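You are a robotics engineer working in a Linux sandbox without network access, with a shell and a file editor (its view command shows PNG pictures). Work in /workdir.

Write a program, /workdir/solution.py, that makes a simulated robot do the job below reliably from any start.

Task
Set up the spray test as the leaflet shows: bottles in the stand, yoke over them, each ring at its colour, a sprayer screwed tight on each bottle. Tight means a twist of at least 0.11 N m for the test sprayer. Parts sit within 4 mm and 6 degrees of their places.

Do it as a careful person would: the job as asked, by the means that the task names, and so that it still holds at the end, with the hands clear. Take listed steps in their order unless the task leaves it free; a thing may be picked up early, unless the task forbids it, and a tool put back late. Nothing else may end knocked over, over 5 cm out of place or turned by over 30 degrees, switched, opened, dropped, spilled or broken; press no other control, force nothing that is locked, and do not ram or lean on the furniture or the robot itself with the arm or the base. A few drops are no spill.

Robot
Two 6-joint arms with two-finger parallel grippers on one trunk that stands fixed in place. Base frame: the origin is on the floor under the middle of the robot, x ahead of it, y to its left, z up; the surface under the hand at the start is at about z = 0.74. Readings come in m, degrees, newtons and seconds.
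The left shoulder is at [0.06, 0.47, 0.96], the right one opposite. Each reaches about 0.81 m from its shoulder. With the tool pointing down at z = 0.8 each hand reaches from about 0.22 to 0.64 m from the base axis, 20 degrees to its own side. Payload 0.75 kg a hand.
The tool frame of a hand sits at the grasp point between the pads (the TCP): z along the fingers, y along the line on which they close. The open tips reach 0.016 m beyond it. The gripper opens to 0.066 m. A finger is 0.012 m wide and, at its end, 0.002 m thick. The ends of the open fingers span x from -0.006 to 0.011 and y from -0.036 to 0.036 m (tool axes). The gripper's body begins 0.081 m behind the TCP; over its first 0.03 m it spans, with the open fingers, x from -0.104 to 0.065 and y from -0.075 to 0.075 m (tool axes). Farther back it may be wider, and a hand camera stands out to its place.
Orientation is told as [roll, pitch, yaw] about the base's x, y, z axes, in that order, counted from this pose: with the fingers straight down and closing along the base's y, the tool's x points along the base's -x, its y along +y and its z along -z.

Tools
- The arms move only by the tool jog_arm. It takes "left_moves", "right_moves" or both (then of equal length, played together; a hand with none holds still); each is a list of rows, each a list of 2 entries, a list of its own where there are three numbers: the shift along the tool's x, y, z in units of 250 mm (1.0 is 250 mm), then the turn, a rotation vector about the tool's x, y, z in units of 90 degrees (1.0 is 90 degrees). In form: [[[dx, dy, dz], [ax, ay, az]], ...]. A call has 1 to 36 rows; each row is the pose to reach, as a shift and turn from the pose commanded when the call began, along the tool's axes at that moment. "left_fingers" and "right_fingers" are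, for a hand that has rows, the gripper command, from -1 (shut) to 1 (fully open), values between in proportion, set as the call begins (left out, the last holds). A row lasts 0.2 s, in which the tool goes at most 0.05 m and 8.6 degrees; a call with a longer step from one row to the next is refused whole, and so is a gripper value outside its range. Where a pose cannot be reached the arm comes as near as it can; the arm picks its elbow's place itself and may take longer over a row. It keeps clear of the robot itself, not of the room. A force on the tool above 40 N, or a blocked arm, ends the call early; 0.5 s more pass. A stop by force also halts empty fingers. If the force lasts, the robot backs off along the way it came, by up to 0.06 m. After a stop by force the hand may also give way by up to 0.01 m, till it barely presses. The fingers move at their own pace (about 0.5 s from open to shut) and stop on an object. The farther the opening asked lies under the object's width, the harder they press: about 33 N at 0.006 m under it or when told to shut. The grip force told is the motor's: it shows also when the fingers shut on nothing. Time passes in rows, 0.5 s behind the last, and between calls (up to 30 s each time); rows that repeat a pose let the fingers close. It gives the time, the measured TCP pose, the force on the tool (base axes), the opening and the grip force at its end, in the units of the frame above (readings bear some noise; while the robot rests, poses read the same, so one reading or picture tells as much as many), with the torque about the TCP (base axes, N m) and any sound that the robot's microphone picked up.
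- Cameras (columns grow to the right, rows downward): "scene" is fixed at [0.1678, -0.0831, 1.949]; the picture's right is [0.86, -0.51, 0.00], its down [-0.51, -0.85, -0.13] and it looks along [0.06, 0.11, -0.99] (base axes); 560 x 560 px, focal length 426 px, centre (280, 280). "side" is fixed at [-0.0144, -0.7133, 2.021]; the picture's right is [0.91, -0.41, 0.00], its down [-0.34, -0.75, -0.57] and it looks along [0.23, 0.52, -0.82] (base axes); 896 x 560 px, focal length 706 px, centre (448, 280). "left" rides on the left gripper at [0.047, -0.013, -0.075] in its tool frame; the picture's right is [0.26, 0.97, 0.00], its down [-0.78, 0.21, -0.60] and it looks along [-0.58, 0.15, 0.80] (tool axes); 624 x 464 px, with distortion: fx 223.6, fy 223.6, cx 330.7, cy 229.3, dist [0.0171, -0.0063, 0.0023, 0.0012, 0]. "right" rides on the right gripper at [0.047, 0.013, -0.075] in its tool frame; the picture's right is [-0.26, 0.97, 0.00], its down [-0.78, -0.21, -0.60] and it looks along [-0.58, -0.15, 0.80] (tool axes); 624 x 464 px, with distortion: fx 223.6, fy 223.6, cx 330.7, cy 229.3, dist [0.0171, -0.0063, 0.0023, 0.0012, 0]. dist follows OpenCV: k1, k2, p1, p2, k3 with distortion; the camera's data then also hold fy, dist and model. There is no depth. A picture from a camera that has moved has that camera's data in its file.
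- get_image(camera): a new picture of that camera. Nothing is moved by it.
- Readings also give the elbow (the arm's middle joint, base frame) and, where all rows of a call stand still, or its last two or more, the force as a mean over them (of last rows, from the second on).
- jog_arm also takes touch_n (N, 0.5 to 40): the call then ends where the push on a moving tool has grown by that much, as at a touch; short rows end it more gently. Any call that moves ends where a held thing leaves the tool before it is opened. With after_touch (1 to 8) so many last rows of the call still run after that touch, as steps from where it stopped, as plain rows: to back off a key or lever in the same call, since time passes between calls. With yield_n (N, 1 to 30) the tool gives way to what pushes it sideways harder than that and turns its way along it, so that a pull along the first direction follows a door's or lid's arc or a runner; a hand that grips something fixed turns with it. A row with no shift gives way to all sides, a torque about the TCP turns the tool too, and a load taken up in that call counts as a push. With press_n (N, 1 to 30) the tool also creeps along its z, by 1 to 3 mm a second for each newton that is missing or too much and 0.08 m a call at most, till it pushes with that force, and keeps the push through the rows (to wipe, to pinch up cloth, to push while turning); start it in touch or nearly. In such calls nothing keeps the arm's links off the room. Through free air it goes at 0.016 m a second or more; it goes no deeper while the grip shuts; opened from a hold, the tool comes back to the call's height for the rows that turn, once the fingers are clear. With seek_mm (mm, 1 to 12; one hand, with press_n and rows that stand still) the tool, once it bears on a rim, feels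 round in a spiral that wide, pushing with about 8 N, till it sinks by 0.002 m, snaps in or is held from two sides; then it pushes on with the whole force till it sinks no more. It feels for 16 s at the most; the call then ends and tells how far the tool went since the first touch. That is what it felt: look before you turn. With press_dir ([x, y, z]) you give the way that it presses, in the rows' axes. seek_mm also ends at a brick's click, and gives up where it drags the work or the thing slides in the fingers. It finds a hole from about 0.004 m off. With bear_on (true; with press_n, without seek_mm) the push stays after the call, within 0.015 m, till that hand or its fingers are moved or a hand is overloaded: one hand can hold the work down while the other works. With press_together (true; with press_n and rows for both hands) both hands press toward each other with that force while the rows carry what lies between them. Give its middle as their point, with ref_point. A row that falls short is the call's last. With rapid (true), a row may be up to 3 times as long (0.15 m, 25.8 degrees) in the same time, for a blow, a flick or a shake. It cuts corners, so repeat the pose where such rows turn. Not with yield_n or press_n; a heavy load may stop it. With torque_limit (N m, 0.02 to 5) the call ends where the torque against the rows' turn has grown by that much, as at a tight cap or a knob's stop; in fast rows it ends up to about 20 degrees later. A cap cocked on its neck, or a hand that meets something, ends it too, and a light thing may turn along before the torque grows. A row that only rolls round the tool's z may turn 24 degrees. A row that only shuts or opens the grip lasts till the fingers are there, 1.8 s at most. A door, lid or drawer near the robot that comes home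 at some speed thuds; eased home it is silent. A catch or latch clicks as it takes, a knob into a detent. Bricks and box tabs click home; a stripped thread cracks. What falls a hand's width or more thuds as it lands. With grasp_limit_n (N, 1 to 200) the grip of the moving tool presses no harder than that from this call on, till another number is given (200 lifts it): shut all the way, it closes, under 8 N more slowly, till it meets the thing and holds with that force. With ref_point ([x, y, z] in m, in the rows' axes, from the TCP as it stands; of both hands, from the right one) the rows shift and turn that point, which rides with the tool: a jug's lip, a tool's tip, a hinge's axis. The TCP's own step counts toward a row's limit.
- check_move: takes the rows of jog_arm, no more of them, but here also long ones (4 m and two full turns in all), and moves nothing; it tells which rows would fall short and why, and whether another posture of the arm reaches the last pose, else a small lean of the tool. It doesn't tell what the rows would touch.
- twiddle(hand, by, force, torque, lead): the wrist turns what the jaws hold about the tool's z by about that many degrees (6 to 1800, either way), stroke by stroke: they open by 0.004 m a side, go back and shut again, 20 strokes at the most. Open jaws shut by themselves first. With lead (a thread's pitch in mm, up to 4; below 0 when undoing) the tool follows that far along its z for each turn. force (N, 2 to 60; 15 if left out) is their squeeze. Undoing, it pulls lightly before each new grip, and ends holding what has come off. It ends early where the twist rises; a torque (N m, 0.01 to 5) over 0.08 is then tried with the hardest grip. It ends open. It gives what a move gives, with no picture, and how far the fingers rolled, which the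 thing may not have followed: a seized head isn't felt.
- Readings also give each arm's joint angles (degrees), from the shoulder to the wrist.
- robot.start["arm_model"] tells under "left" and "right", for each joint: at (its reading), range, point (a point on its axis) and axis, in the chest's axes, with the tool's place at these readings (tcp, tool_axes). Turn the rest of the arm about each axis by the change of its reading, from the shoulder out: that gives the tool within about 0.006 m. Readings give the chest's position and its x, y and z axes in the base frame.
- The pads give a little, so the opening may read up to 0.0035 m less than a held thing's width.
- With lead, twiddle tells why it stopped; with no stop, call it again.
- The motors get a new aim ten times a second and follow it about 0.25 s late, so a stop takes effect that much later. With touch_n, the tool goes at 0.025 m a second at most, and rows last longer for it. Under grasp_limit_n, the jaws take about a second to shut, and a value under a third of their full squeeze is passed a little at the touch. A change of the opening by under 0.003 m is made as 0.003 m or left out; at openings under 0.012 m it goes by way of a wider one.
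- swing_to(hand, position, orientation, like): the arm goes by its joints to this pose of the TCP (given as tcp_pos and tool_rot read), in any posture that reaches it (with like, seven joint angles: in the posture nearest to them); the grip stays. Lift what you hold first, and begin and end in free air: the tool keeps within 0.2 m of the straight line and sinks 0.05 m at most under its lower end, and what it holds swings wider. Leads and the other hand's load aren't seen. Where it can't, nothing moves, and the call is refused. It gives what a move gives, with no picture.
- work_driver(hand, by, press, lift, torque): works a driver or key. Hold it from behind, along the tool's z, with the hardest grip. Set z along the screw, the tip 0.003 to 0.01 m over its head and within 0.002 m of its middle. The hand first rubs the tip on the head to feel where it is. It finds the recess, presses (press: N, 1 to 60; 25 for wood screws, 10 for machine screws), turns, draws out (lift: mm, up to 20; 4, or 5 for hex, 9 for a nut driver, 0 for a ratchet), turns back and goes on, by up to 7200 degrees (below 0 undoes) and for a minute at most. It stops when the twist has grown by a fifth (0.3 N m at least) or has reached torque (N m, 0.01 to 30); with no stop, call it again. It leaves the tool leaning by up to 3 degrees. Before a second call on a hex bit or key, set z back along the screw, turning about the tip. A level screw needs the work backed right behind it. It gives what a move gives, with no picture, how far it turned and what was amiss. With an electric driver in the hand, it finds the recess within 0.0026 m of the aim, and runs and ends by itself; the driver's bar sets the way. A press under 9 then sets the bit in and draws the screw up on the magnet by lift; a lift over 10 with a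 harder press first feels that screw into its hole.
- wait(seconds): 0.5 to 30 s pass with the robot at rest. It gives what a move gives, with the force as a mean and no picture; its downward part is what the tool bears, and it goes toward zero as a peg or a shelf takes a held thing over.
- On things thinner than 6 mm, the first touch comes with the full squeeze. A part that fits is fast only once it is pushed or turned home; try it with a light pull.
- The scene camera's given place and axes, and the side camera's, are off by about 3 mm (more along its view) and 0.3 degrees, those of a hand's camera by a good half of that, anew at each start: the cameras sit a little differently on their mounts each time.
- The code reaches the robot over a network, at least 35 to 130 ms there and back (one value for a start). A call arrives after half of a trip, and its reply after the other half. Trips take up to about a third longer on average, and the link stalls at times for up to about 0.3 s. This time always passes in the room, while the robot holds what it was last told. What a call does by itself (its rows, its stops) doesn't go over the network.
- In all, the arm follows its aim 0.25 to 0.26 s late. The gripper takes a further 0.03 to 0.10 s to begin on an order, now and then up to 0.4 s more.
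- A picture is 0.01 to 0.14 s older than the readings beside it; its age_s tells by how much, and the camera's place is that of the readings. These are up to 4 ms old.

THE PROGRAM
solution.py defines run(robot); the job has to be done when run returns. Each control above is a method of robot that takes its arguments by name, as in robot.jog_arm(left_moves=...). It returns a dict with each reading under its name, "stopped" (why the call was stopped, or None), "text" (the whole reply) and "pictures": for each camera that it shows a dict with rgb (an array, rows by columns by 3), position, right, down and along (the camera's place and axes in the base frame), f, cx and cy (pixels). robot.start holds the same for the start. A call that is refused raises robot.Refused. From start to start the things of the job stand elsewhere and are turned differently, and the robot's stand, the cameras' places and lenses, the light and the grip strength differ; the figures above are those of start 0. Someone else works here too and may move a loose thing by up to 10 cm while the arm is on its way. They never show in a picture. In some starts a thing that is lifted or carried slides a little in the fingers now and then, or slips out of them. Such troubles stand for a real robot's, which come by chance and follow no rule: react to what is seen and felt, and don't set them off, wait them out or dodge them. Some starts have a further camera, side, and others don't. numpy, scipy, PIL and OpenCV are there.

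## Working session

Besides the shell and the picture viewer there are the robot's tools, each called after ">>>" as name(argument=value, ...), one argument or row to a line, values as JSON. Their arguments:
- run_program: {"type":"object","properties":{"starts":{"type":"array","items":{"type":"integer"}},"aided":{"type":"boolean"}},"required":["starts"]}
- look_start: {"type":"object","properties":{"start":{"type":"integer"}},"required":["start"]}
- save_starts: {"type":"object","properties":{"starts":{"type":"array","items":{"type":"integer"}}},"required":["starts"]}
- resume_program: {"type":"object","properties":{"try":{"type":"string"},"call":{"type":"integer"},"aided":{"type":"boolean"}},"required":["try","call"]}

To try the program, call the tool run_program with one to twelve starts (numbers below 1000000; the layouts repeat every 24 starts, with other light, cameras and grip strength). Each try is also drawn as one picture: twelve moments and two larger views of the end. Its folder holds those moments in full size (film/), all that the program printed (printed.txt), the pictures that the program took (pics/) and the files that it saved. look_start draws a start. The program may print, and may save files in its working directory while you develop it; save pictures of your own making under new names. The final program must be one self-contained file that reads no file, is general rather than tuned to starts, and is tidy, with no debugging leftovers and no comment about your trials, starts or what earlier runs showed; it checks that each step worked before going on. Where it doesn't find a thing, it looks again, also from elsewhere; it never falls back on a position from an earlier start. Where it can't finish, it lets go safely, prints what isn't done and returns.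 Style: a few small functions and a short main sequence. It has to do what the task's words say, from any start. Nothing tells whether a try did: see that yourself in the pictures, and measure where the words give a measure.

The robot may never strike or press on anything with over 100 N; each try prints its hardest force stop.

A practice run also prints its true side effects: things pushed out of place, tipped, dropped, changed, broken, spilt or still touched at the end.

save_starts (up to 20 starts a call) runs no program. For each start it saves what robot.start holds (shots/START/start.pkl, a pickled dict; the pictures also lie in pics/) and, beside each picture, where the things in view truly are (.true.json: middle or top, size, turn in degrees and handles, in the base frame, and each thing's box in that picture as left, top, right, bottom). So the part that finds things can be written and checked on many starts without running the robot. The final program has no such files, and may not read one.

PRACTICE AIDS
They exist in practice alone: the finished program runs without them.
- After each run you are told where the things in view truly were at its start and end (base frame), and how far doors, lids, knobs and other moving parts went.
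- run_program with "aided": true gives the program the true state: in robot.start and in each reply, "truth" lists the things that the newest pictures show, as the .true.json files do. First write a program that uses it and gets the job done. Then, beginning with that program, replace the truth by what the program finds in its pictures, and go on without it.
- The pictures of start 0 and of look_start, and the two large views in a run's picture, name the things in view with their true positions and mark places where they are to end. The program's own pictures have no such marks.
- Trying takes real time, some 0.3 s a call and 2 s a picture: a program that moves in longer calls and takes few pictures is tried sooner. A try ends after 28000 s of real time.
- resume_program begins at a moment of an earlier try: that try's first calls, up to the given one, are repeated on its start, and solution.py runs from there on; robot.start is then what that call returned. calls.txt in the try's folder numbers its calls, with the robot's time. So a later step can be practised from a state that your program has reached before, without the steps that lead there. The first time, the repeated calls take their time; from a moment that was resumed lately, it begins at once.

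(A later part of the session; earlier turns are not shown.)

```bash
cd /workdir; cat src/f_find.py src/g_plan.py
```

```text
from e_cell import *


# ---------------------------------------------------------------- finding the parts

SIDEWAYS = turn(0, np.pi / 2)
RESTS = {BOTTLE: [pose(), SIDEWAYS], SPRAYER: [pose(), SIDEWAYS, inv(SIDEWAYS)]}
SURE = 0.55  # share of a part's edges that has to be found


def anchors(cell, search, colour):
    """The points over the table that have this colour of the shape's in most views, with their scores."""
    found = [np.zeros((0, 3))]
    for view, (maps, _) in zip(search.views, search.maps):
        rays = view.rays(np.argwhere(maps[colour] > 40)[:, ::-1] * 2.0) @ view.pose[:3, :3].T
        rays = rays[rays[:, 2] < -0.1]
        rays, eye = rays / rays[:, 2:], view.pose[:3, 3]
        rays = rng.permutation(rays[cell.over_table(eye + rays * (TABLE + 0.03 - eye[2]), -0.04)])[:50]
        found.append((eye + rays[:, None] * (TABLE + np.arange(0.004, 0.19, 0.004) - eye[2])[:, None]).reshape(-1, 3))
    points = np.concatenate(found)
    points = points[cell.over_table(points, -0.02)]
    total, seen = search.votes(points, colour)
    score, best = total / (seen + 2), []
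    while len(best) < 12 and len(score) and score.max() > 0.2:
        best.append((score.max(), points[score.argmax()], colour))
        score[norm(points - best[-1][1], axis=1) < np.clip(0.5 * search.shape.radius, 0.02, 0.04)] = -1
    return best


def guesses(shape, anchor, colour, n, tilts):
    """Poses that bring some point of that colour to the anchor, tilted about so much from a way that the shape rests."""
    rests = np.array(RESTS.get(shape, [pose()]))
    M = turn(2, rng.uniform(-np.pi, np.pi, n)) @ rests[rng.integers(len(rests), size=n)]
    M = nudge(M, np.c_[np.zeros((n, 3)), rng.normal(size=(n, 3)) * rng.choice(tilts, (n, 1))])
    return pose(anchor) @ M @ pose(-rng.choice(shape.points[shape.colours == shape.palette[colour]], n))


def lowest(shape, poses):
    return (poses[..., 2, :3] @ shape.corners.T).min(-1) + poses[..., 2, 3]


def match_at(search, anchor, colour):
    """The best fit of a shape at an anchor. It is tried resting on the table, then at any height, then at any tilt."""
    shape, best = search.shape, Thing('', search.shape, pose(anchor))
    rounds = [(800, [0], spread((5, 5, 0), (0, 0, 8))), (800, [0], spread(5, (0, 0, 8)))] + 6 * [(4000, [0.15, 0.5, 2], spread(6, 10))]
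    for n, tilts, steps in rounds:
        poses = guesses(shape, anchor, colour, n, tilts)
        if not steps[2]:
            poses[:, 2, 3] += TABLE - lowest(shape, poses)
        poses = poses[lowest(shape, poses) > TABLE - 0.008]
        if len(poses) and best.share < 0.66:
            found = [search.best(search.climb(poses, steps, 4), FREE)]
            if shape is BOTTLE:
                found.append(search.best(found[0].pose @ turn(2, rad([-30, 30])), FREE))
            if 0.3 < found[0].share < 0.6:
                found.append(search.best(scattered(found[0].pose, spread(5, 6), pose(found[0].middle()), 8), FREE))
            best = max([best, *found], key=lambda thing: thing.share)
    return best


def credible(search, thing):
    """Whether edges and colours in several views speak for a thing, and it is not one of the known ones."""
    agreement, seen = search.agreement(thing.pose)
    note('   credible?', thing.middle(), 'share %.2f agreement %.2f views %.1f' % (thing.share, agreement, seen))
    twins = [other.points() for other in search.known if other.shape is thing.shape]
    if twins and np.mean(cKDTree(np.concatenate(twins)).query(thing.points())[0] < 0.004) > 0.3:
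        return False
    return seen > 1.4 and thing.share > (0.4 if thing.shape in RINGS.values() and agreement > 0.55 else max(SURE, 0.74 - agreement))


def best_views(views, point, count):
    """The views that see a point nearest and from the most different directions."""
    views = [view for view in views if view.inside(view.pixels(view.local(point)), 20) and not view.hidden(point[None], [])[0]]
    sights, chosen = np.array([view.pose[:3, 3] - point for view in views]).reshape(-1, 3), []
    merit = np.array([view.f for view in views]) / norm(sights, axis=1).clip(0.25)
    for _ in range(min(count, len(views))):
        chosen.append(merit.argmax())
        merit *= norm(unit(sights) - unit(sights[chosen[-1]]), axis=1).clip(0, 0.6) + 1e-3
        merit[chosen] = -1
    return [views[k] for k in chosen]


def discover(cell, part, barren):
    """Looks for a part all over the table in the present views. barren gathers the anchors that led to nothing."""
    shape, known = part.shape, cell.things()
    search = Search(shape, cell.views, known)
    keys = [k for k, colour in enumerate(shape.palette) if colour not in DULL] or [0]
    for _, anchor, colour in sorted((row for k in keys for row in anchors(cell, search, k)), key=lambda row: -row[0]):
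        views = best_views(cell.views, anchor, 7)
        if len(barren) < 10 and len(views) > 1 and all(norm(anchor - point) > 0.012 for point in barren):
            near = Search(shape, views, known)
            thing = match_at(near, anchor, colour)
            note(part.name, 'anchor', anchor)
            if credible(near, thing):
                part.pose, part.share = thing.pose, thing.share
                return refine(cell, part, views)
            barren.append(anchor)


def refine(cell, part, views):
    """Fits a part anew; one that lies about flat on the table is taken to do so exactly."""
    others = cell.things([part])
    part.share = Fit(part, views, others, spread(4, 6), reaches=(2, 1.5, 1, 1)).share
    if part.shape in RINGS.values() and lean(part.pose) > np.pi / 2:
        part.pose = part.pose @ shift(z=0.01) @ turn(0, np.pi)
    if part.shape is not SPRAYER and lean(part.pose) < 0.004 / part.shape.radius and abs(part.pose[2, 3] - TABLE) < 0.004:
        part.pose = shift(*part.pose[:2, 3], TABLE) @ turn(2, heading(part.pose))
        part.share = Fit(part, views, others, STANDING, reaches=(1.5, 1)).share


def missing(cell):
    return [part for part in cell.parts if part.pose is None]


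def discover_all(cell):
    barren = {}
    for part in missing(cell):
        discover(cell, part, barren.setdefault(part.shape, []))


def list_parts():
    return ([Thing('yoke', YOKE)] + [Thing('bottle', BOTTLE) for _ in LANES] + [Thing('sprayer', SPRAYER) for _ in LANES]
            + [Thing(f'{colour} ring', shape) for colour, shape in RINGS.items()])
from f_find import *


# ---------------------------------------------------------------- ways to hold the parts, and their places

def around(tilts, n=24):
    """Tool poses at the origin that close across the z axis, from all sides and tilted by these degrees from it."""
    yaw, tilt = grid(np.arange(n) * 2 * np.pi / n, rad(tilts))
    return hand_pose((0, 0, 0), yaw, tilt)


def both(*angles):
    return np.r_[angles, np.negative(angles)]


class Grip:
    """Tool poses, in a shape's frame, that hold it where it is width wide; those that would brush it are left out."""

    def __init__(self, shape, grasps, width, opening, cost=0.0, brush=0.0):
        self.shape, self.width, self.opening, self.cost, self.balls = shape, width, opening, cost, gripper_balls(opening)
        self.brush = brush
        self.grasps = self.clean(grasps.reshape(-1, 4, 4))

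    def clean(self, grasps):
        centres = carry(grasps[:, None] @ shift(z=-np.array([0, 0.008, 0.02])), self.balls[:, :3])
        room = cKDTree(self.shape.points).query(centres, distance_upper_bound=0.03)[0] - self.balls[:, 3]
        return grasps[room.min((1, 2)) > -self.brush]

    def snug(self):
        """The same grip with the fingers opened no wider than need be."""
        return Grip(self.shape, self.grasps, self.width, self.width + 0.006, self.cost, 0.002)

    def askew(self, room, part):
        """Grasps a little askew of the regular ones, bred for the most room around a part that is hard to get at."""
        grasps = self.grasps
        for _ in range(3):
            q = room.arm.solve(part.pose @ grasps[:, None] @ shift(z=np.array([0, -0.02, -0.045])))
            left = np.flatnonzero(~np.isnan(q).any((1, 2)))
            clear = room.clearance(q[left].reshape(-1, 6), self.balls).reshape(-1, 3).min(1)
            best = grasps[left[np.argsort(-clear)[:min(10, np.sum(clear > -0.025))]]]
            turns = nudge(shift(z=0.009), rng.normal(size=(len(best), 30, 6)).reshape(-1, 6) * spread(0, 4.5)) @ shift(z=-0.009)
            grasps = np.r_[best, self.clean(np.repeat(best, 30, 0) @ turns)] if len(best) else best
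            if not len(grasps):
                break
        return grasps

    def blindness(self, arm, grasp):
        """Cost of a grasp in which the hand's camera sees little of a sprayer's collar and tube."""
        M = inv(grasp @ arm.mount)
        fingers = [carry(inv(arm.mount) @ finger, FINGER.faces)[:, ::int(finger[1, 1])] for finger in finger_poses(self.width)]
        points = carry(M, SPRAYER.points[SPRAYER.points[:, 2] < 0.012][::4])
        seen = (cast(np.concatenate([carry(M, SPRAYER.faces), *fingers]), points) > 0.97) & (np.abs(points[:, 1]) < points[:, 2])
        return 10 * np.clip(1 - seen.mean() / 0.16, 0, 1) ** 2


def ring_grasps():
    M = around([0, *both(10, 20, 30), 38])
    return shift(z=0.0025 - 0.004 * M[:, 2, 2] + 0.0065 * np.abs(M[:, 2, 0])) @ M @ shift(-0.0025, 0, -0.011)


ABOUT_Z = SIDEWAYS @ around(np.arange(0, 360, 15), 2)
GRIPS = {BOTTLE: [Grip(BOTTLE, shift(z=0.1) @ around([0, *both(15, 30, 45, 60, 75, 90), 105]), 0.0265, 0.046),
                  Grip(BOTTLE, shift(z=[0.056, 0.025])[:, None] @ around(both(*range(30, 151, 15)), 4), 0.044, 0.06, 1.5)],
         YOKE: [Grip(YOKE, shift(z=0.033) @ around([0, *both(15, 30), 40, 50]), 0.02, 0.04)],
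         SPRAYER: [Grip(SPRAYER, shift(-0.004, 0, 0.048) @ around(np.arange(-120, 121, 15), 2), 0.027, 0.048),
                   Grip(SPRAYER, shift(z=0.005) @ around(both(60, 70, 80, 90, 100, 115, 130)) @ shift(z=-0.008), 0.0315, 0.04, 0.4, 0.002),
                   Grip(SPRAYER, shift(0.04, 0, 0.044) @ ABOUT_Z @ shift(-0.0025, 0, -0.007), 0.018, 0.028, 1.4),
                   Grip(SPRAYER, shift(-0.023, 0, 0.044) @ ABOUT_Z @ shift(z=-0.007), 0.037, 0.047, 2.0, 0.001),
                   Grip(SPRAYER, shift(z=[-0.016, -0.04, -0.065, -0.087])[:, None] @ around(both(30, 50, 70, 90, 110, 130, 150), 12)
                        @ shift(z=-0.011), 0.0045, 0.02, 2.2)]}
GRIPS.update({shape: [Grip(shape, ring_grasps(), 0.037, 0.054)] for shape in RINGS.values()})

LAYS = {BOTTLE: [pose(), *(shift(z=0.022) @ SIDEWAYS @ turn(2, rad([0, 90, 180, 270])))], SPRAYER: shift(z=0.017) @ RESTS[SPRAYER][1:]}
STEPS = ([(BOTTLE, lane) for lane in ('red', 'blue', 'yellow', 'green')] + [(YOKE, None)]
         + [(shape, lane) for lane, shape in RINGS.items()] + [(SPRAYER, lane) for lane in LANES])


class Place:
    """Poses, any of which will do for a part. On its way down it is lined up at each of the heights above them but the last,
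    where it is let go; below the height caught it cannot miss its place any more."""

    def __init__(self, poses, heights=(0.025, 0.002), caught=0.012, exact=False):
        self.poses, self.heights, self.caught, self.exact = poses.reshape(-1, 4, 4), heights, caught, exact

    def holds(self, part):
        if part.pose is None:
            return False
        miss = gap(self.poses, part.pose)
        turned = lean(part.pose) if len(self.poses) > 4 else norm(miss[:, 3:], axis=1).min()
        return norm(miss[0, :2]) < 0.0035 and -0.007 < miss[0, 2] < 0.003 and turned < rad(5.5)


def seat(cell, shape, lane=None):
    """Where a part of this shape belongs."""
    M = cell.stand.pose @ shift(*np.divide(LANES.get(lane, (0, 0)), 1000))
    z, turns, *way = {BOTTLE: (0.01, 4, (0.032, 0.001), 0.014), YOKE: (0.0933, 1, (0.039, 0.001), 0.007),
                      SPRAYER: (0.116, 48, (0.113, 0.016, 0.0), 0.005)}.get(shape, (0.0993, 24, (0.032, 0.002), 0.018))
    return Place(M @ shift(z=z) @ turn(2, np.arange(turns) * 2 * np.pi / turns), *way, True)


def seated(cell, shape, lane):
    """The part that sits at this step's place, if any."""
    place = seat(cell, shape, lane)
    return next((part for part in cell.parts if part.shape is shape and place.holds(part)), None)


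def open_steps(cell):
    return [(shape, lane) for shape, lane in STEPS for part in [seated(cell, shape, lane)]
            if part is None or (shape is SPRAYER and not part.tight)]


def loose_parts(cell):
    placed = [seated(cell, *step) for step in STEPS]
    return [part for part in cell.parts if part.pose is not None and part not in placed]


def free_spots(cell, part, spare, n=10000):
    """Poses in which the part would lie on the bare table some way from where it is, with so much room to spare
    around its origin, and a cost for how hemmed in it would be."""
    rests = LAYS.get(part.shape, [pose()])
    x, y, yaw = rng.uniform((-0.18, -0.52, -np.pi), (0.17, 0.52, np.pi), (n, 3)).T
    M = cell.stand.pose @ shift(x, y) @ turn(2, yaw) @ np.array(rests)[rng.integers(len(rests), size=n)]
    M = np.concatenate([part.spots, M[norm(carry(M, [part.shape.middle])[:, 0] - part.middle(), axis=1) > 0.04]])

    def squares(points):
        return tuple(np.moveaxis((points[..., :2] * 500 + [0, 375]).clip(0, [499, 749]).astype(int), -1, 0))

    def room_around(points):
        return distances[squares(points)].min(1) * cell.over_table(points, 0.012).all(1)

    free, sample = np.ones((500, 750), np.uint8), thinned(part.shape)
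    free[squares(np.concatenate([thing.points() for thing in cell.things([part])]))] = 0
    distances = cv2.distanceTransform(free, cv2.DIST_L2, 5) / 500
    room = np.concatenate([room_around(carry(batch, sample)) for batch in np.array_split(M, 20)])
    keep = (room > 0.014) & (distances[squares(M[:, :3, 3])] > spare) & cell.over_table(M[:, :3, 3], 1.5 * spare)
    return M[keep], 0.02 / room[keep].clip(None, 0.08)


def lies_over(upper, points):
    """Whether some of a thing is right above the highest of these points."""
    above = upper.points()
    distance, k = cKDTree(points[:, :2]).query(above[:, :2], 10, distance_upper_bound=0.003)
    tops = np.r_[points[:, 2], -np.inf][k].max(1)
    return np.sum((distance[:, 0] < 0.002) & (above[:, 2] > tops + 0.002)) > 3


# ---------------------------------------------------------------- planning a move

BACK = shift(z=-np.array([0.012, 0.026, 0.045]))
FAIR = 6.0  # a move that costs more is weighed against a relay over the table
HARD = 14.0  # one that costs more is better made easier by another move first


def strain(q):
    """Cost of a posture: near the joints' limits or with the forearm rolled far; infinite where there is none."""
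    near = (1 - np.minimum(q - LIMITS[:, 0], LIMITS[:, 1] - q) / rad([10, 10, 18, 20, 18, 20])).clip(0)
    return np.nan_to_num((0.6 * near + 2.5 * near ** 6).sum(-1) + 0.15 * np.abs(q[..., 3]) + 0.05 * np.abs(q[..., 5]), nan=np.inf)


def posture_costs(arm, tools):
    return 0.35 * (np.pi - lean(tools)) + strain(arm.solve(tools))


def passage_costs(room, grip, tools, rise, least):
    """What it costs to have the open hand in each of these poses, to come there and to rise from there."""
    ways = np.concatenate([tools[:, None], shift(z=[0.004, 0.3 * rise, rise]) @ tools[:, None], tools[:, None] @ BACK], 1)
    q = room.arm.solve(ways)
    costs, narrowest = 0.35 * (np.pi - lean(tools)) + strain(q).max(1), np.full(len(tools), 0.02)
    for k in range(q.shape[1]):
        left = np.flatnonzero(costs < np.inf)
        clear = room.clearance(q[left, k], grip.balls)
        costs[left] += np.where(clear < least, np.inf, -300 * clear.clip(None, 0))
        narrowest[left] = np.minimum(narrowest[left], clear if k else 1)
    return costs + 0.006 / (narrowest.clip(0) + 0.002)


def lift_height(room, part):
    """How far a part is best lifted straight up before it goes anywhere else."""
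    heights = np.arange(0.02, 0.125, 0.01)
    free = room.distance(part.points() + heights[:, None, None] * Z).min(1)
    passable = np.minimum.accumulate(free) > min(free[0], 0.004) - 0.003
    return heights[np.where(passable, free.clip(0, 0.012) - 0.03 * heights, -1).argmax()]


class Move:
    """A way to take a part to a place with one arm."""

    def __init__(self, cost=np.inf, part=None, arm=None, grip=None, grasp=None, place=None):
        self.cost, self.part, self.arm, self.grip, self.grasp, self.place = cost, part, arm, grip, grasp, place


def cheapest(moves):
    return min(moves, key=lambda move: move.cost, default=Move())


class Planner:
    """Finds moves for one part among the other things as they stand, and any that are yet to come.
    For a part that is hemmed in, snug grips may be allowed, in which the hand grazes what is beside it."""

    def __init__(self, cell, part, coming=(), snug=False):
        self.cell, self.part = cell, part
        self.rooms = {arm: cell.room(arm, [part], True, coming) for arm in cell.arms}
        self.picks = [(arm, arm.hold, arm.grasp[None], np.zeros(1)) for arm in cell.arms if arm.load is part]
        for askew in (False, True):
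            if self.ease() > FAIR:
                self.find_picks([grip.snug() if snug else grip for grip in GRIPS[part.shape]], askew, -0.004 if snug else 0.0003)
        others = [] if any(arm.load for arm in cell.arms) else [other for other in loose_parts(cell) if other is not part]
        self.covered = any(lies_over(other, part.points()) for other in others)

    def ease(self):
        """The least cost of taking the part."""
        return min((costs.min() for *_, costs in self.picks), default=np.inf)

    def find_picks(self, grips, askew, least):
        lift = lift_height(self.rooms[self.cell.arms[0]], self.part)
        for (arm, room), grip in itertools.product(self.rooms.items(), grips):
            grasps = grip.askew(room, self.part) if askew else grip.grasps
            if len(grasps):
                tools = self.part.pose @ grasps
                costs = grip.cost + 1.5 * askew + passage_costs(room, grip, tools, lift, least) + self.cell.wariness(tools)
                self.picks += [(arm, grip, grasps[costs < np.inf], costs[costs < np.inf])] * bool(np.any(costs < np.inf))

    def pairs(self, arm, grip, grasps, place, base, least, most=150, variety=0.03):
        """Costs, added to base, of putting the part down with each grasp (rows) in each of the place's poses (columns),
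        with at least so much room. Only the likeliest pairs are worked out; with more variety they are spread over more grasps."""
        tools = shift(z=place.heights[-1]) @ place.poses @ grasps[:, None]
        rough = base + posture_costs(arm, tools) + 0.5 * rng.random(tools.shape[:2])
        order = np.argsort((rough + variety * rough.argsort(1).argsort(1)).ravel())[:min(np.isfinite(rough).sum(), 6 * most)]
        costs = np.full(rough.shape, np.inf)
        for batch in np.array_split(order, len(order) // most + 1):
            if len(batch) and np.isfinite(costs).sum() < most // 4:
                chosen = tools.reshape(-1, 4, 4)[batch]
                costs.flat[batch] = passage_costs(self.rooms[arm], grip, chosen, place.heights[0], least) + self.cell.wariness(chosen)
        for k in np.flatnonzero(np.isfinite(costs).any(1) & (place.exact and grip.shape is SPRAYER)):
            costs[k] += grip.blindness(arm, grasps[k])
        return costs + base

    def fouling(self, arm, place):
        """An endless cost for each of the place's poses in which the shut fingers, as they hold the part, would land on something."""
        ways = np.nan_to_num(arm.solve(shift(z=[0.005, 0.01, 0.015])[:, None] @ place.poses @ arm.grasp))
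        room = np.min([self.rooms[arm].clearance(q, gripper_balls(arm.width)) for q in ways], 0)
        return np.where(room < -0.0002, np.inf, 0)

    def direct(self, place, extra=0.0):
        """The cheapest move to a place; extra is a cost for each of its poses."""
        moves = []
        for arm, grip, grasps, costs in self.picks:
            way = travel(arm.solve(self.part.pose @ grasps)[:, None], arm.solve(place.poses @ grasps[:, None]))
            base = costs[:, None] + 0.12 * np.nan_to_num(way, nan=5) + extra
            if arm.load is self.part:
                total = self.pairs(arm, grip, grasps, place, base + self.fouling(arm, place), -0.001)
            else:
                total = self.pairs(arm, grip, grasps, place, base, 0.0015)
            i, j = np.unravel_index(total.argmin(), total.shape)
            moves.append(Move(total[i, j] + HARD * self.covered, self.part, arm, grip, grasps[i], Place(place.poses[j], place.heights, place.caught, place.exact)))
        return cheapest(moves)

    def exits(self, place, spots):
        """Grasps in which the part could be taken from such spots to its place, with their costs there."""
        for arm, grip in itertools.product(self.rooms, GRIPS[self.part.shape][:4]):
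            grasps = grip.grasps[(lean(spots[:20, None] @ grip.grasps) > 2.2).any(0)]
            costs = self.pairs(arm, grip, grasps, place, grip.cost, 0.002, 500, 1.0).min(1) if len(grasps) else np.zeros(0)
            if np.any(costs < np.inf):
                yield arm, grip, grasps[costs < np.inf], costs[costs < np.inf]

    def via(self, place, chance, on_edge=False):
        """The best of a sample of moves to free spots; with more chance, less likely ones are sampled, too.
        A sprayer held by its cheeks can only be set down on edge, and then tips over onto its side."""
        spots, hemmed = free_spots(self.cell, self.part, 0.055 * on_edge)
        if not (self.picks and len(spots)):
            return Move()
        landings = spots @ turn(2, rad(rng.choice(both(60, 90), len(spots))) * on_edge)
        landings[:, 2, 3] += (TABLE - lowest(self.part.shape, landings)) * on_edge

        def sample(options, poses):
            for arm, grip, grasps, costs in options:
                k = np.argsort(costs + chance * rng.random(len(costs)))[:36]
                yield arm, grip, grasps[k], costs[k], costs[k, None] + posture_costs(arm, poses @ grasps[k, None])

        exits, onward = list(sample(self.exits(place, spots), spots)), HARD + 4 * norm(spots[:, :3, 3] - place.poses[0, :3, 3], axis=1)
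        rough = np.concatenate([row[4] for row in sample(self.picks, landings)]).min(0)
        rough += np.concatenate([[onward], *(row[4] for row in exits)]).min(0)
        keep = np.argsort(rough + 2 * hemmed + chance * rng.random(len(rough)))[:140]
        spots, onward = spots[keep], onward[keep]
        for arm, grip, grasps, costs, estimates in exits:
            for k in np.argsort(estimates[:, keep], 0)[:5:2]:
                onward = np.minimum(onward, costs[k] + passage_costs(self.rooms[arm], grip, spots @ grasps[k], 0.03, 0.001))
        return self.direct(Place(landings[keep]), onward + hemmed[keep] + 1 + self.part.shunts + 2 * on_edge)

    def relay(self, place):
        """The cheapest move to a free spot, if possible one from which the part can go on to its place."""
        move = Move()
        for chance in (1, 2, 3, 5):
            if move.cost > HARD * (1 + self.covered):
                move = cheapest([move, self.via(place, chance)])
        if move.place:
            self.part.spots = move.place.poses
        if move.cost > FAIR + 2 and any(grip is GRIPS[SPRAYER][0] for _, grip, *_ in self.picks):
            move = cheapest([move, self.via(place, 1, True)])
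        return move
```

```bash
cd /workdir; cat src/h_move.py src/i_screw.py
```

```text
from g_plan import *


# ---------------------------------------------------------------- keeping track of the parts

def rise(cell, arm):
    """Lifts the hand straight up, or back along the tool, as far as there is room."""
    if not arm.sure:
        arm.anchor()
    room, balls, tool = cell.room(arm), carried_balls(arm), arm.tool()
    steps = np.linspace(0, 0.1, 11)
    options = []
    for way in (shift(z=steps) @ tool, tool @ shift(z=-steps)):
        q = arm.solve(way)
        n = np.argmax(np.r_[np.isnan(q[:, 0]), True])
        clear = room.clearance(q[:n], balls) if n else np.zeros(1)
        options += [way[k] for k in range(1, n) if clear[1:k + 1].min() > min(clear[0], 0.003) - 0.002]
    if options:
        arm.line(max(options, key=lambda M: M[2, 3]))


def look_around(cell, point, count=3):
    """Pictures of a point from several sides, by the arm that is nearer to it."""
    return sweep(cell, cell.arms[int(point[1] < 0)], [point] * count, 0.2, 0.3)


def recall(cell, part):
    """Looks for a part about where it was last seen."""
    middle = carry(part.last, part.shape.middle)
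    search = Search(part.shape, best_views(cell.views, middle, 5), cell.things())
    note('recall', part.name)
    if len(search.views) > 1:
        seen = search.best([part.last, *search.climb(scattered(part.last, spread(10, 15), pose(middle), 4000), spread(5, 8))], spread(5, 8))
        if seen.share > 0.6 and credible(search, seen):
            part.pose = seen.pose
            refine(cell, part, search.views)


def search_round(cell, everywhere):
    """Looks for the missing parts near where they were, or all over the table."""
    for part in [part for part in missing(cell) if part.last is not None]:
        look_around(cell, np.r_[part.last[:2, 3], TABLE + 0.04])
    for arm in cell.arms * everywhere:
        sweep(cell, arm, table_spots(cell, arm, (0.1, 0.34, 0.58)))
    cell.overview()
    for part in [part for part in missing(cell) if part.last is not None]:
        recall(cell, part)
    discover_all(cell)


def find_missing(cell):
    """Finds the parts whose places are unknown, keeping the hands high meanwhile."""
    for arm in cell.arms:
        if not arm.parked():
            rise(cell, arm)
        if arm.width < OPEN - 0.004:
            arm.grip(OPEN)
    cell.cover(TABLE + 0.12)
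    try:
        for everywhere in (False, True, True, True):
            if missing(cell):
                search_round(cell, everywhere)
    finally:
        cell.unseen = []
    for part in missing(cell):
        part.last = None
    if missing(cell):
        raise Setback('not to be seen: ' + ', '.join(part.name for part in missing(cell)))


def survey(cell):
    """Finds the fixtures, learns the arms' errors and finds the parts."""
    cell.cover(0.925)
    find_fixtures(cell)
    cell.cover(0.925)
    for arm in cell.arms:
        calibrate(cell, arm)
        sweep(cell, arm, table_spots(cell, arm, (0.22, 0.48)))
    cell.overview()
    cell.parts = list_parts()
    discover_all(cell)
    for arm in 2 * cell.arms:
        adjust(cell, arm, [view for view in cell.views if view.camera is arm], False)
    for part in cell.parts:
        if part.pose is not None:
            refine(cell, part, best_views(cell.views, part.middle(), 7))
    cell.unseen = []
    if missing(cell):
        find_missing(cell)


def locate(cell, part, view, doubt, slack=0.004):
    """Fits a part to a near view; forgets its place where it is not to be seen within slack of there."""
    fit = likeliest(part.shape, part.pose, view, cell.things([part]), doubt, pose(part.middle()))
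    moved = carry(fit.pose, part.shape.middle) - part.middle()
    note('locate', part.name, 'share %.2f count %d' % (fit.share, fit.count), moved * 1000, deg(gap(part.pose, fit.pose)[3:]))
    show('locate', view, [Thing('', part.shape, fit.pose)], cell.things([part]))
    if fit.share < 0.48 or norm(moved) > slack:
        part.forget()
        cell.views = [view]
        raise Setback(f'the {part.name} is not where it should be')
    part.pose = fit.pose


def drift(cell, view, things):
    """By how much these things seem shifted in a view: what the arm is still off in that posture."""
    prior = np.eye(3) / 0.0015 ** 2
    normal, pull = prior.copy(), np.zeros(3)
    for thing in things:
        seen = Thing('', thing.shape, thing.pose)
        fit = Fit(seen, [view], cell.things([thing]), spread(1.5, 0.001), reaches=(4, 3, 2, 1.5))
        note('   drift', thing.name, 'share %.2f count %d' % (fit.share, fit.count), (seen.middle() - thing.middle()) * 1000)
        if fit.share > 0.4:
            normal += fit.information[:3, :3]
            pull += (fit.information[:3, :3] + prior) @ (seen.middle() - thing.middle())
    return np.linalg.solve(normal, pull)


def inspect(cell, arm):
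    """Finds how the load sits in the hand, unless the fingers hide it; a bottle gives a little in the grip. Gives the view."""
    view, part, tool = cell.picture(arm), arm.load, arm.tool()
    squeeze = np.clip(1 - (arm.hold.width - arm.width) / 0.044, 0.9, 1) if part.shape is BOTTLE else 1
    expected, others = tool @ np.diag([1, squeeze, 1, 1]) @ inv(tool) @ part.pose, cell.things([part])
    doubt = spread((3.5, 1, 3.5), (4, 9, 6))
    fit = likeliest(part.shape, expected, view, others, doubt, tool)
    if fit.count >= 70 and fit.share < 0.62:
        search = OutlineSearch(part.shape, [view], others, expected)
        starts = search.climb(scattered(expected, 2.5 * doubt, tool, 3000), spread(2, 4))
        wide = [likeliest(part.shape, M, view, others, doubt, tool) for M in starts]
        slides = gap(pose(), inv(tool) @ np.array([fit.pose for fit in wide]) @ inv(expected) @ tool)
        merits = np.array([fit.merit for fit in wide]) - 0.001 * ((slides / doubt) ** 2).sum(1)
        fit = wide[merits.argmax()] if merits.max() > fit.merit + 0.03 else fit
    note('inspect', part.name, 'share %.2f count %d width %.1f' % (fit.share, fit.count, arm.width * 1000), 'slid',
         gap(pose(), inv(tool) @ fit.pose @ inv(expected) @ tool) * [1000, 1000, 1000, 57.3, 57.3, 57.3])
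    show('inspect', view, [Thing('', part.shape, fit.pose)], others)
    if fit.share > (0.45 if fit.count >= 70 else 0.8):
        part.pose = fit.pose @ inv(expected) @ part.pose
        arm.grasp = inv(part.pose) @ tool
    elif fit.count >= 70:
        raise Setback(f'the {part.name} is not to be seen in the hand')
    return view


# ---------------------------------------------------------------- moving the parts

def fetch(cell, move):
    """Takes the part and lifts it."""
    arm, part = move.arm, move.part
    if not arm.sure:
        arm.anchor()
    if abs(arm.width - move.grip.opening) > 0.003:
        arm.grip(move.grip.opening)
    cell.go(arm, arm.solve(part.pose @ move.grasp @ BACK[-1]))
    locate(cell, part, cell.picture(arm), spread((2, 2, 0.7), 2.5))
    arm.line(part.pose @ move.grasp @ BACK[1], 0.01)
    lift, cell.views = lift_height(cell.room(arm, [part]), part), []
    arm.origin = Place(part.pose, (lift, 0.001))
    part.forget()
    if arm.feel(part.last @ move.grasp):
        raise Setback(f'the fingers do not get around the {part.name}')
    arm.grip(0)
    note('shut', round(arm.width * 1000, 1), 'lift', lift)
    if not max(move.grip.width - 0.006, 0.0012) < arm.width < move.grip.width + 0.004:
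        raise Setback(f'the fingers did not shut on the {part.name}')
    arm.load, arm.hold, arm.grasp = part, move.grip, inv(part.last) @ arm.tool()
    arm.line(shift(z=lift) @ arm.tool(), 0.01)
    inspect(cell, arm)


def line_up(cell, arm, target, height):
    """Brings the load exactly over its target, by a picture of both. Gives the tool pose in which it would be at the target."""
    view, centre = inspect(cell, arm), cell.stand.middle()
    guides = [thing for thing in cell.things([arm.load]) if thing is cell.stand
              or max(norm(thing.middle()[:2] - target[:2, 3]), norm((thing.middle() - centre)[:2])) < 0.085]
    aim = pose(drift(cell, view, guides)) @ target
    note('offset', (aim - target)[:3, 3] * 1000, 'to mend', gap(arm.load.pose, shift(z=height) @ aim)[:3] * 1000, deg(gap(arm.load.pose, aim)[3:]))
    arm.line(shift(z=height) @ aim @ arm.grasp)
    return aim @ arm.grasp


def work_in(arm, tool, asides):
    """Lowers the tool to a pose. While the load lands on a rim, it is raised a little and tried again with the next shift aside."""
    arm.feel(tool, 0.022)
    for aside in asides:
        short = gap(tool, arm.tool())[2]
        if short < 0.005:
            return
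        note('   peck', aside * 1000, 'short %.1f' % (short * 1000))
        arm.goal = arm.q
        arm.line(pose(aside + (short + 0.004) * Z) @ tool, 0.007, 0.0)
        arm.feel(pose(aside) @ tool)


def spiral(arm, n):
    """Ever wider shifts to all sides, beginning along the camera's line of sight, where its pictures tell least."""
    x, y, _ = arm.load.pose[:3, 3] - arm.camera(arm.q)[:3, 3]
    return turn(2, np.arctan2(y, x) + 2.4 * np.arange(n))[:, :3, 0] * (0.0013 + 0.00014 * np.arange(n))[:, None]


def back_out(arm, target, height):
    """Lifts the load straight up to a height over its target, if it is below that."""
    miss = gap(target, arm.load.pose)
    if norm(miss[:2]) < 0.03 and miss[2] < height:
        arm.goal = arm.q
        arm.line(shift(z=height - miss[2]) @ arm.tool(), 0.01)


def lower(cell, arm, place):
    """Brings the load over its place and lowers it. Tells whether it got there."""
    target, heights = place.poses[0], place.heights
    above = arm.solve(shift(z=heights[0] + np.array([0.02, 0.01, 0])) @ target @ arm.grasp)
    cell.go(arm, above[np.argmax(~np.isnan(above[:, 0]))])
    arm.line(shift(z=heights[0]) @ target @ arm.grasp)
    k, tries = 0, place.exact * (3 if arm.load.shape in (SPRAYER, YOKE) else 1)
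    asides = spiral(arm, 15)
    for _ in range(len(heights) + 2):
        tool, last = line_up(cell, arm, target, heights[k]), k == len(heights) - 2
        now, asides = np.split(asides, [last * tries])
        work_in(arm, shift(z=heights[k + 1]) @ tool, now)
        if last:
            inspect(cell, arm)
        miss = gap(target, arm.load.pose)
        note('lowered', k, miss[:3] * 1000, deg(miss[3:]))
        if last and miss[2] < place.caught and norm(miss[3:5]) < rad(15):
            return True
        if not last and miss[2] < heights[k + 1] + 0.007:
            k += 1
        else:
            back_out(arm, target, heights[k])
    return False


def withdraw(cell, arm):
    """Draws the open hand back along the tool, and upward meanwhile where that leaves it more room."""
    steps = np.linspace(0.25, 1, 4)
    ways = shift(z=np.outer([0, 0.006, 0.012, 0.02], steps)) @ arm.tool() @ pose(np.outer(steps, BACK[-1, :3, 3]))
    q = arm.solve(ways, rad(2))
    room = cell.room(arm).clearance(np.nan_to_num(q).reshape(-1, 6), gripper_balls(arm.width)).reshape(q.shape[:2])
    try:
        arm.line(ways[np.where(np.isnan(q[..., 0]), -1, room.clip(None, 0.003).round(3)).sum(1).argmax(), -1], 0.008)
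    except Setback:
        rise(cell, arm)


def release(cell, arm, place):
    """Lets go, draws the hand back and checks that the part stands where it was put."""
    part, opening = arm.load, arm.hold.opening
    arm.load, cell.views = None, []
    part.pose = place.poses[0]
    arm.grip(opening)
    withdraw(cell, arm)
    if place.exact:
        locate(cell, part, cell.picture(arm), spread(1.5, (2, 2, 10)))
        part.pose = place.poses[0] @ turn(2, heading(inv(place.poses[0]) @ part.pose))
    else:
        part.shunts += 1
        locate(cell, part, cell.picture(arm), spread((4, 4, 1), (2, 2, 6)), 0.01)


def deliver(cell, arm, goal, due):
    """Puts the load at its goal, if that is due and the way it is held allows it; else on a free spot, or back where it was."""
    for attempt in range(4):
        planner = Planner(cell, arm.load)
        move = planner.direct(goal) if due and attempt < 2 else Move()
        if move.cost > FAIR:
            move = cheapest([move, planner.relay(goal)])
        place = arm.origin if move.cost == np.inf or attempt == 3 else move.place
        note('deliver', 'goal' if place.exact else 'back' if place is arm.origin else 'spot', 'cost %.1f' % move.cost, place.poses[0, :3, 3])
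        try:
            if lower(cell, arm, place):
                break
        except Setback as trouble:
            note('setback', trouble)
            if not still_holds(cell, arm):
                raise
        cell.mishaps = np.r_[cell.mishaps, place.poses @ arm.grasp]
        back_out(arm, place.poses[0], place.heights[0])
    else:
        raise Setback(f'the {arm.load.name} cannot be put down')
    release(cell, arm, place)


def still_holds(cell, arm):
    """Whether the load is still between the fingers; if not, its place counts as unknown."""
    if not arm.sure:
        arm.anchor()
    if arm.load and arm.width < 0.0012:
        arm.load.forget()
        arm.load, cell.views = None, []
    return arm.load is not None
from h_move import *


# ---------------------------------------------------------------- screwing a sprayer tight

THREAD = rad(452)  # from where a sprayer is set on to its hard stop; it is tight in the last 20 degrees
NOTCH, LIFT_OFF = rad(5), 0.04
# Where the shut fingers push the head round: direction of that end from the nozzle, radius and height of their circle,
# the notches behind it at which they come down and at which they meet it, and a cost.
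LEVERS = ((0, 0.039, 0.164, 11, 5, 0.0), (0, 0.039, 0.164, 17, 5, 0.2), (np.pi, 0.03, 0.172, 18, 9, 0.6))


class Stroke:
    """Tool poses, a notch apart, in which the fingers go clockwise round a sprayer; after idle of them it turns along."""

    def __init__(self, arm, tools, idle):
        self.arm, self.tools, self.idle = arm, tools, idle


def strokes(arm, sprayer, lever):
    """The longest stroke that an arm can reach for each way of holding the hand, with its cost."""
    end, radius, height, behind, meet, cost = lever
    hands = (around(np.arange(0, 50, 8))[:, None] @ turn(2, rad([0, 90, 180, 270]))).reshape(-1, 4, 4)
    hands = hands @ shift(z=0.012 / -hands[:, 2, 2] - 0.016)
    wanted = int(max(THREAD - sprayer.turned, rad(20)) / NOTCH) + 15
    angles = heading(sprayer.pose) + end - NOTCH * np.arange(-behind, wanted - meet)
    circle = shift(*sprayer.pose[:2, 3], TABLE + height) @ shift(radius * np.cos(angles), radius * np.sin(angles))
    tools, balls = circle[::4] @ hands[:, None], gripper_balls(0.001)[len(BODY_BALLS):]
    x, y, z = np.moveaxis(carry(tools, balls[:, :3]) - sprayer.pose[:3, 3], -1, 0)
    over_head = (np.hypot((np.hypot(x, y) - 0.013).clip(0), (z - 0.058).clip(0)) - balls[:, 3]).min(2) > -0.001
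    q = arm.solve(tools)
    smooth = np.abs(np.diff(q, axis=1, prepend=q[:, :1])).max(2) < 0.4
    strains = np.maximum(strain(q), strain(arm.solve(shift(z=LIFT_OFF) @ tools)))
    strains = np.maximum.accumulate(np.where(over_head & smooth, strains, np.inf), 1)
    gains = 4 * np.arange(q.shape[1]) - behind + meet
    costs = cost + 1.5 * (np.pi - lean(hands))[:, None] + strains + np.where(gains < 8, np.inf, 5 * (1 - gains / gains[-1]))
    costs[:, -1] -= 1 - 2 * cost
    for hand, row in zip(hands, costs):
        if row.min() < np.inf:
            yield row.min(), Stroke(arm, circle[:4 * row.argmin() + 1] @ hand, behind - meet)


def plan_stroke(cell, sprayer):
    balls, rooms = gripper_balls(0.001), {arm: (cell.room(arm, [sprayer], True), cell.room(arm, alone=True)) for arm in cell.arms}
    options = [option for arm in cell.arms for lever in LEVERS for option in strokes(arm, sprayer, lever)]
    for _, stroke in sorted(options, key=lambda option: option[0]):
        arm, tools = stroke.arm, stroke.tools
        q, down = arm.solve(tools), arm.solve(shift(z=np.linspace(0, LIFT_OFF, 4)) @ tools[0])
        if not np.isnan(np.r_[q, down]).any() and rooms[arm][1].clearance(down, balls).min() > 0.002:
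            if rooms[arm][0].clearance(q[:73:4], balls).min() > 0.002:
                return stroke
    raise Setback('no hand can turn the sprayer')


def crank(arm, tools, free):
    """Goes through the poses till the sprayer holds the fingers back; the first free ones in longer strides.
    Gives the last pose's index and whether it was held back."""
    k, lags, push = 0, {0: 0.0}, 0.0
    while k < len(tools) - 1:
        stop = min(k + (5 if k < free else 2 if push < 5 else 1), len(tools) - 1)
        arm.follow(arm.solve(tools[k + 1:stop + 1]), 0.008, 0.0)
        k, way = stop, unit(tools[stop, :3, 3] - tools[stop - 1, :3, 3])
        lags[k], push = -arm.miss()[:3] @ way, -arm.force @ way
        stalled = lags[k] - np.interp(k - 3, list(lags), list(lags.values())) > 0.006
        note('   crank', k, 'lag %.1f push %.1f z %.1f' % (lags[k] * 1000, push, arm.miss()[2] * 1000), arm.force)
        if lags[k] > (0.006 if push > 13 else 0.013 if stalled else 0.022):
            return k, True
    return k, False


def tighten(cell, sprayer):
    """Turns a seated sprayer by one stroke. It is tight where it has held the fingers back and a picture shows it at its stop."""
    stroke, before = plan_stroke(cell, sprayer), sprayer.pose
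    arm, tools = stroke.arm, stroke.tools
    note('crank', arm.side, 'tilt %.0f' % (180 - deg(lean(tools[0]))), 'yaw %.0f idle %d steps %d' % (deg(heading(before)), stroke.idle, len(tools)))
    cell.go(arm, arm.solve(shift(z=LIFT_OFF) @ tools[0]))
    arm.grip(0)
    cell.views = []
    sprayer.forget()
    if arm.feel(tools[0]):
        raise Setback('the fingers do not get beside the sprayer')
    k, held = crank(arm, tools, stroke.idle + (THREAD - sprayer.turned) / NOTCH - 12)
    slack = int(norm(arm.miss()[:3]) / 0.003)
    arm.follow(arm.solve(tools[max(k - 2 - slack, 0):k][::-1]), 0.008, 0.0)
    arm.line(shift(z=LIFT_OFF) @ arm.tool(arm.goal), 0.01)
    arm.grip(OPEN)
    view, gone = cell.picture(arm), NOTCH * (k - stroke.idle - slack)
    search = OutlineSearch(SPRAYER, [view], cell.things(), before @ turn(2, -gone))
    poses = shift(*before[:2, 3], TABLE + 0.113) @ turn(2, rad(np.arange(0, 360, 3)))
    seen = search.best(search.climb(poses, spread(1, (1, 1, 3)), 3), spread(2, (2, 2, 10)))
    turned = gone + wrap(heading(before) - heading(seen.pose) - gone)
    note('cranked', k, held, 'share %.2f gone %.0f turned %.0f lean %.1f' % (seen.share, deg(gone), deg(turned), deg(lean(seen.pose))), (seen.pose[:3, 3] - before[:3, 3]) * 1000)
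    show('cranked', view, [seen], cell.things())
    sprayer.turned += turned if seen.share > 0.4 else gone
    if seen.share < 0.4:
        raise Setback('the sprayer is not to be seen after turning it')
    sprayer.pose = seen.pose
    at_stop = abs(sprayer.turned - THREAD) < rad(9) or abs(turned) < rad(5)
    sprayer.tight = held and at_stop and abs(gone - turned) < rad(25)
    if not sprayer.tight and (turned < rad(10) or sprayer.turned > THREAD + np.pi):
        raise Setback('the sprayer does not come tight')
```

```bash
cd /workdir; cat src/j_main.py; cat dev/hooks.py; cat dev/sh.sh; cat dev/stub.py
```

```text
from i_screw import *


# ---------------------------------------------------------------- the job

MOST_MOVES, MOST_SETBACKS = 60, 14


def goal_of(cell, part):
    """The place that a part of this kind goes to next."""
    return seat(cell, *next(step for step in [*open_steps(cell), *STEPS] if step[0] is part.shape))


def nearest_first(parts, points, within):
    tree = cKDTree(points)
    distances = np.array([tree.query(part.points())[0].min() for part in parts])
    return [parts[k] for k in np.argsort(distances) if distances[k] < within]


def shut_in(cell):
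    """The parts beside the stand that could hardly be taken any more once it is full."""
    coming = [Thing('', shape, M) for shape, lane in STEPS for M in seat(cell, shape, lane).poses[::12]]
    near = nearest_first([part for part in loose_parts(cell) if part.shape not in (BOTTLE, YOKE)], cell.stand.points(), 0.05)
    return [part for part in near if not part.shunts and Planner(cell, part, coming).ease() > max(4.5, Planner(cell, part).ease() + 1.5)]


def in_the_way(cell, shape, place, move):
    """The loose parts that are better put aside before this move to the place, the most pressing first."""
    others = [part for part in loose_parts(cell) if part is not move.part]
    path = carry(shift(z=np.arange(0, place.heights[0], 0.005)) @ place.poses[0], shape.points).reshape(-1, 3)
    found = nearest_first(others, path, 0.005) + ([] if seated(cell, YOKE, None) else shut_in(cell))
    if move.cost > HARD:
        for part in [part for part in loose_parts(cell) if part.shape is shape]:
            found += nearest_first([other for other in others if other is not part], part.points(), 0.045)
        found += nearest_first(others, path, 0.1)
    return found


def best_move(cell, parts, place, snug=False):
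    """The cheapest move that takes one of these parts to the place, or to a spot on the way there."""
    planners = [Planner(cell, part, snug=snug) for part in parts]
    move = cheapest(planner.direct(place) for planner in planners)
    return move if move.cost <= FAIR else cheapest([move, *(planner.relay(place) for planner in planners)])


def next_move(cell, shape, place):
    """The move that takes a part of this shape toward the place, or else one that makes room for that; and which of the two it is."""
    parts = [part for part in loose_parts(cell) if part.shape is shape]
    move = best_move(cell, parts, place)
    queue = list(dict.fromkeys(in_the_way(cell, shape, place, move)))
    for other in queue:
        planner = Planner(cell, other)
        aside = Move() if planner.covered or other.shunts > 3 else planner.relay(goal_of(cell, other))
        if aside.cost < np.inf:
            return aside, False
        queue += [part for part in nearest_first(loose_parts(cell), other.points(), 0.03) if part not in [*queue, move.part]]
    if move.cost == np.inf:
        move = best_move(cell, parts, place, True)
    if move.cost == np.inf:
        parts[0].forget()
        raise Setback(f'no hand can take the {parts[0].name}')
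    return move, True


def work(cell, shape, lane):
    """Does one move toward a step of the job."""
    part = seated(cell, shape, lane)
    at_hand = part or any(other.shape is shape for other in loose_parts(cell))
    if not at_hand or any(other.last is not None for other in missing(cell)):
        return find_missing(cell)
    if part:
        return tighten(cell, part)
    move, due = next_move(cell, shape, seat(cell, shape, lane))
    note('=== move', move.part.name, lane if due else 'ASIDE', move.arm.side, 'grip', [g.width for g in GRIPS[move.part.shape]].index(move.grip.width) + 10 * (move.grip not in GRIPS[move.part.shape]), 'cost %.1f' % move.cost,
         'tilt %.0f/%.0f' % (180 - deg(lean(move.part.pose @ move.grasp)), 180 - deg(lean(move.place.poses[0] @ move.grasp))), move.part.middle(), move.place.poses[0, :3, 3])
    goal = goal_of(cell, move.part)
    cell.mishaps = np.r_[cell.mishaps, [move.part.pose @ move.grasp]]
    try:
        fetch(cell, move)
    except Setback:
        if not still_holds(cell, move.arm):
            raise
    deliver(cell, move.arm, goal, due)
    cell.mishaps = np.r_[cell.mishaps, move.place.poses @ move.grasp]


def free_hands(cell):
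    """After a setback: sets down whatever is between the fingers right where it is, lets go of it and lifts the hands."""
    for arm in cell.arms:
        if still_holds(cell, arm):
            with suppress(Setback):
                arm.feel(shift(z=TABLE - lowest(arm.load.shape, arm.load.pose)) @ arm.tool(arm.goal))
            arm.load.forget()
            arm.load, cell.views = None, []
        if arm.width < 0.04:
            arm.grip(arm.width + 0.014)
        if not arm.parked():
            rise(cell, arm)


def report(cell):
    names = {BOTTLE: 'bottle in the {} lane', YOKE: 'yoke over the bottles', SPRAYER: 'sprayer screwed tight in the {} lane'}
    left = [names.get(shape, '{} ring at its colour').format(lane) for shape, lane in (open_steps(cell) if cell.parts else STEPS)]
    print('Not done: ' + '; '.join(left) if left else 'The spray test is set up.')


def run(robot):
    cell, setbacks = Cell(robot), 0
    troubles = (Setback, robot.Refused, ValueError)
    for _ in range(MOST_MOVES):
        if setbacks == MOST_SETBACKS or (cell.parts and not open_steps(cell)):
            break
        try:
            if not cell.parts:
                survey(cell)
            else:
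                work(cell, *open_steps(cell)[0])
            judge(cell)
        except troubles as trouble:
            print('Setback:', trouble)
            note('SETBACK', trouble)
            setbacks += 1
            with suppress(*troubles):
                free_hands(cell)
    with suppress(*troubles):
        cell.park()
    judge(cell, True)
    report(cell)
"""development hooks: note / show / judge, and a recording robot"""
import sys,builtins,time,pickle,os; sys.path[:0]=['/workdir/src','/workdir/dev']
import numpy as np
from rec import Rec
import viz
from viz import overlay,label
from PIL import Image
from a_core import *
T0,LIMIT=time.time(),2700
class Watch(Rec):
    def __init__(s,robot): s.truth={}; s.clock=0; super().__init__(robot)
    def put(s,name,kw,r):
        super().put(name,kw,r); s.clock=r.get('clock',s.clock)
        if time.time()-T0>LIMIT: raise SystemError('real time is up')
        if name!='get_image' and name!='start':
            for l in r['text'].split('\n'):
                if any(w in l for w in('sound','hear','thud','click','crack','left the','slip')) and 'sound' in l.lower() or r['stopped'] and 'stop' in l.lower(): note('   !! call',s.n,l[:200])
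            if r['stopped']: note('   !! call',s.n,'stopped',r['stopped'])
        if r.get('truth'): s.truth=r['truth']
def install(robot):
    import shutil; shutil.copytree('/workdir/src','src',dirs_exist_ok=True,ignore=shutil.ignore_patterns('__pycache__'))
    log=open('log.txt','w'); os.makedirs('shown',exist_ok=True); n=[0]; holder=[]
    def note(*a):
        w=holder[0] if holder else None
        print('[%4d %4.0f]'%((w.n,w.clock) if w else (0,0)),*a,file=log,flush=True)
    def show(tag,view,things,others):
        n[0]+=1; im=label(overlay(view,things,[o for o in others if o.pose is not None],crop=1,zoom=1),'%d %s call %d'%(n[0],tag,holder[0].n))
        Image.fromarray(im).save('shown/%03d.jpg'%n[0],quality=90)
    def judge(cell,final=False):
        pickle.dump(dict(errors=[a.errors for a in cell.arms],fixed=cell.fixed,tints=cell.tints,fixtures=[f.pose for f in cell.fixtures],bias=[a.bias for a in cell.arms],
            parts=[(p.name,p.pose,p.last,p.turned,p.tight) for p in cell.parts]),open('state_%04d.pkl'%holder[0].n,'wb'))
        if final: note('cpu',time.process_time())
    builtins.note,builtins.show,builtins.judge=note,show,judge
    holder.append(Watch(robot)); return holder[0]
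L () 
{ 
    awk -v a=$2 -v b=$3 '{n=$0; gsub(/^\[ */,"",n); split(n,p," "); if(p[1]>=a&&p[1]<=b)print}' runs/$1/log.txt | sed 's/ \+/ /g' | cut -c1-170
}
import sys; sys.path[:0]=['/workdir/src','/workdir/dev']
import hooks, j_main
def run(robot):
    j_main.run(hooks.install(robot))
```

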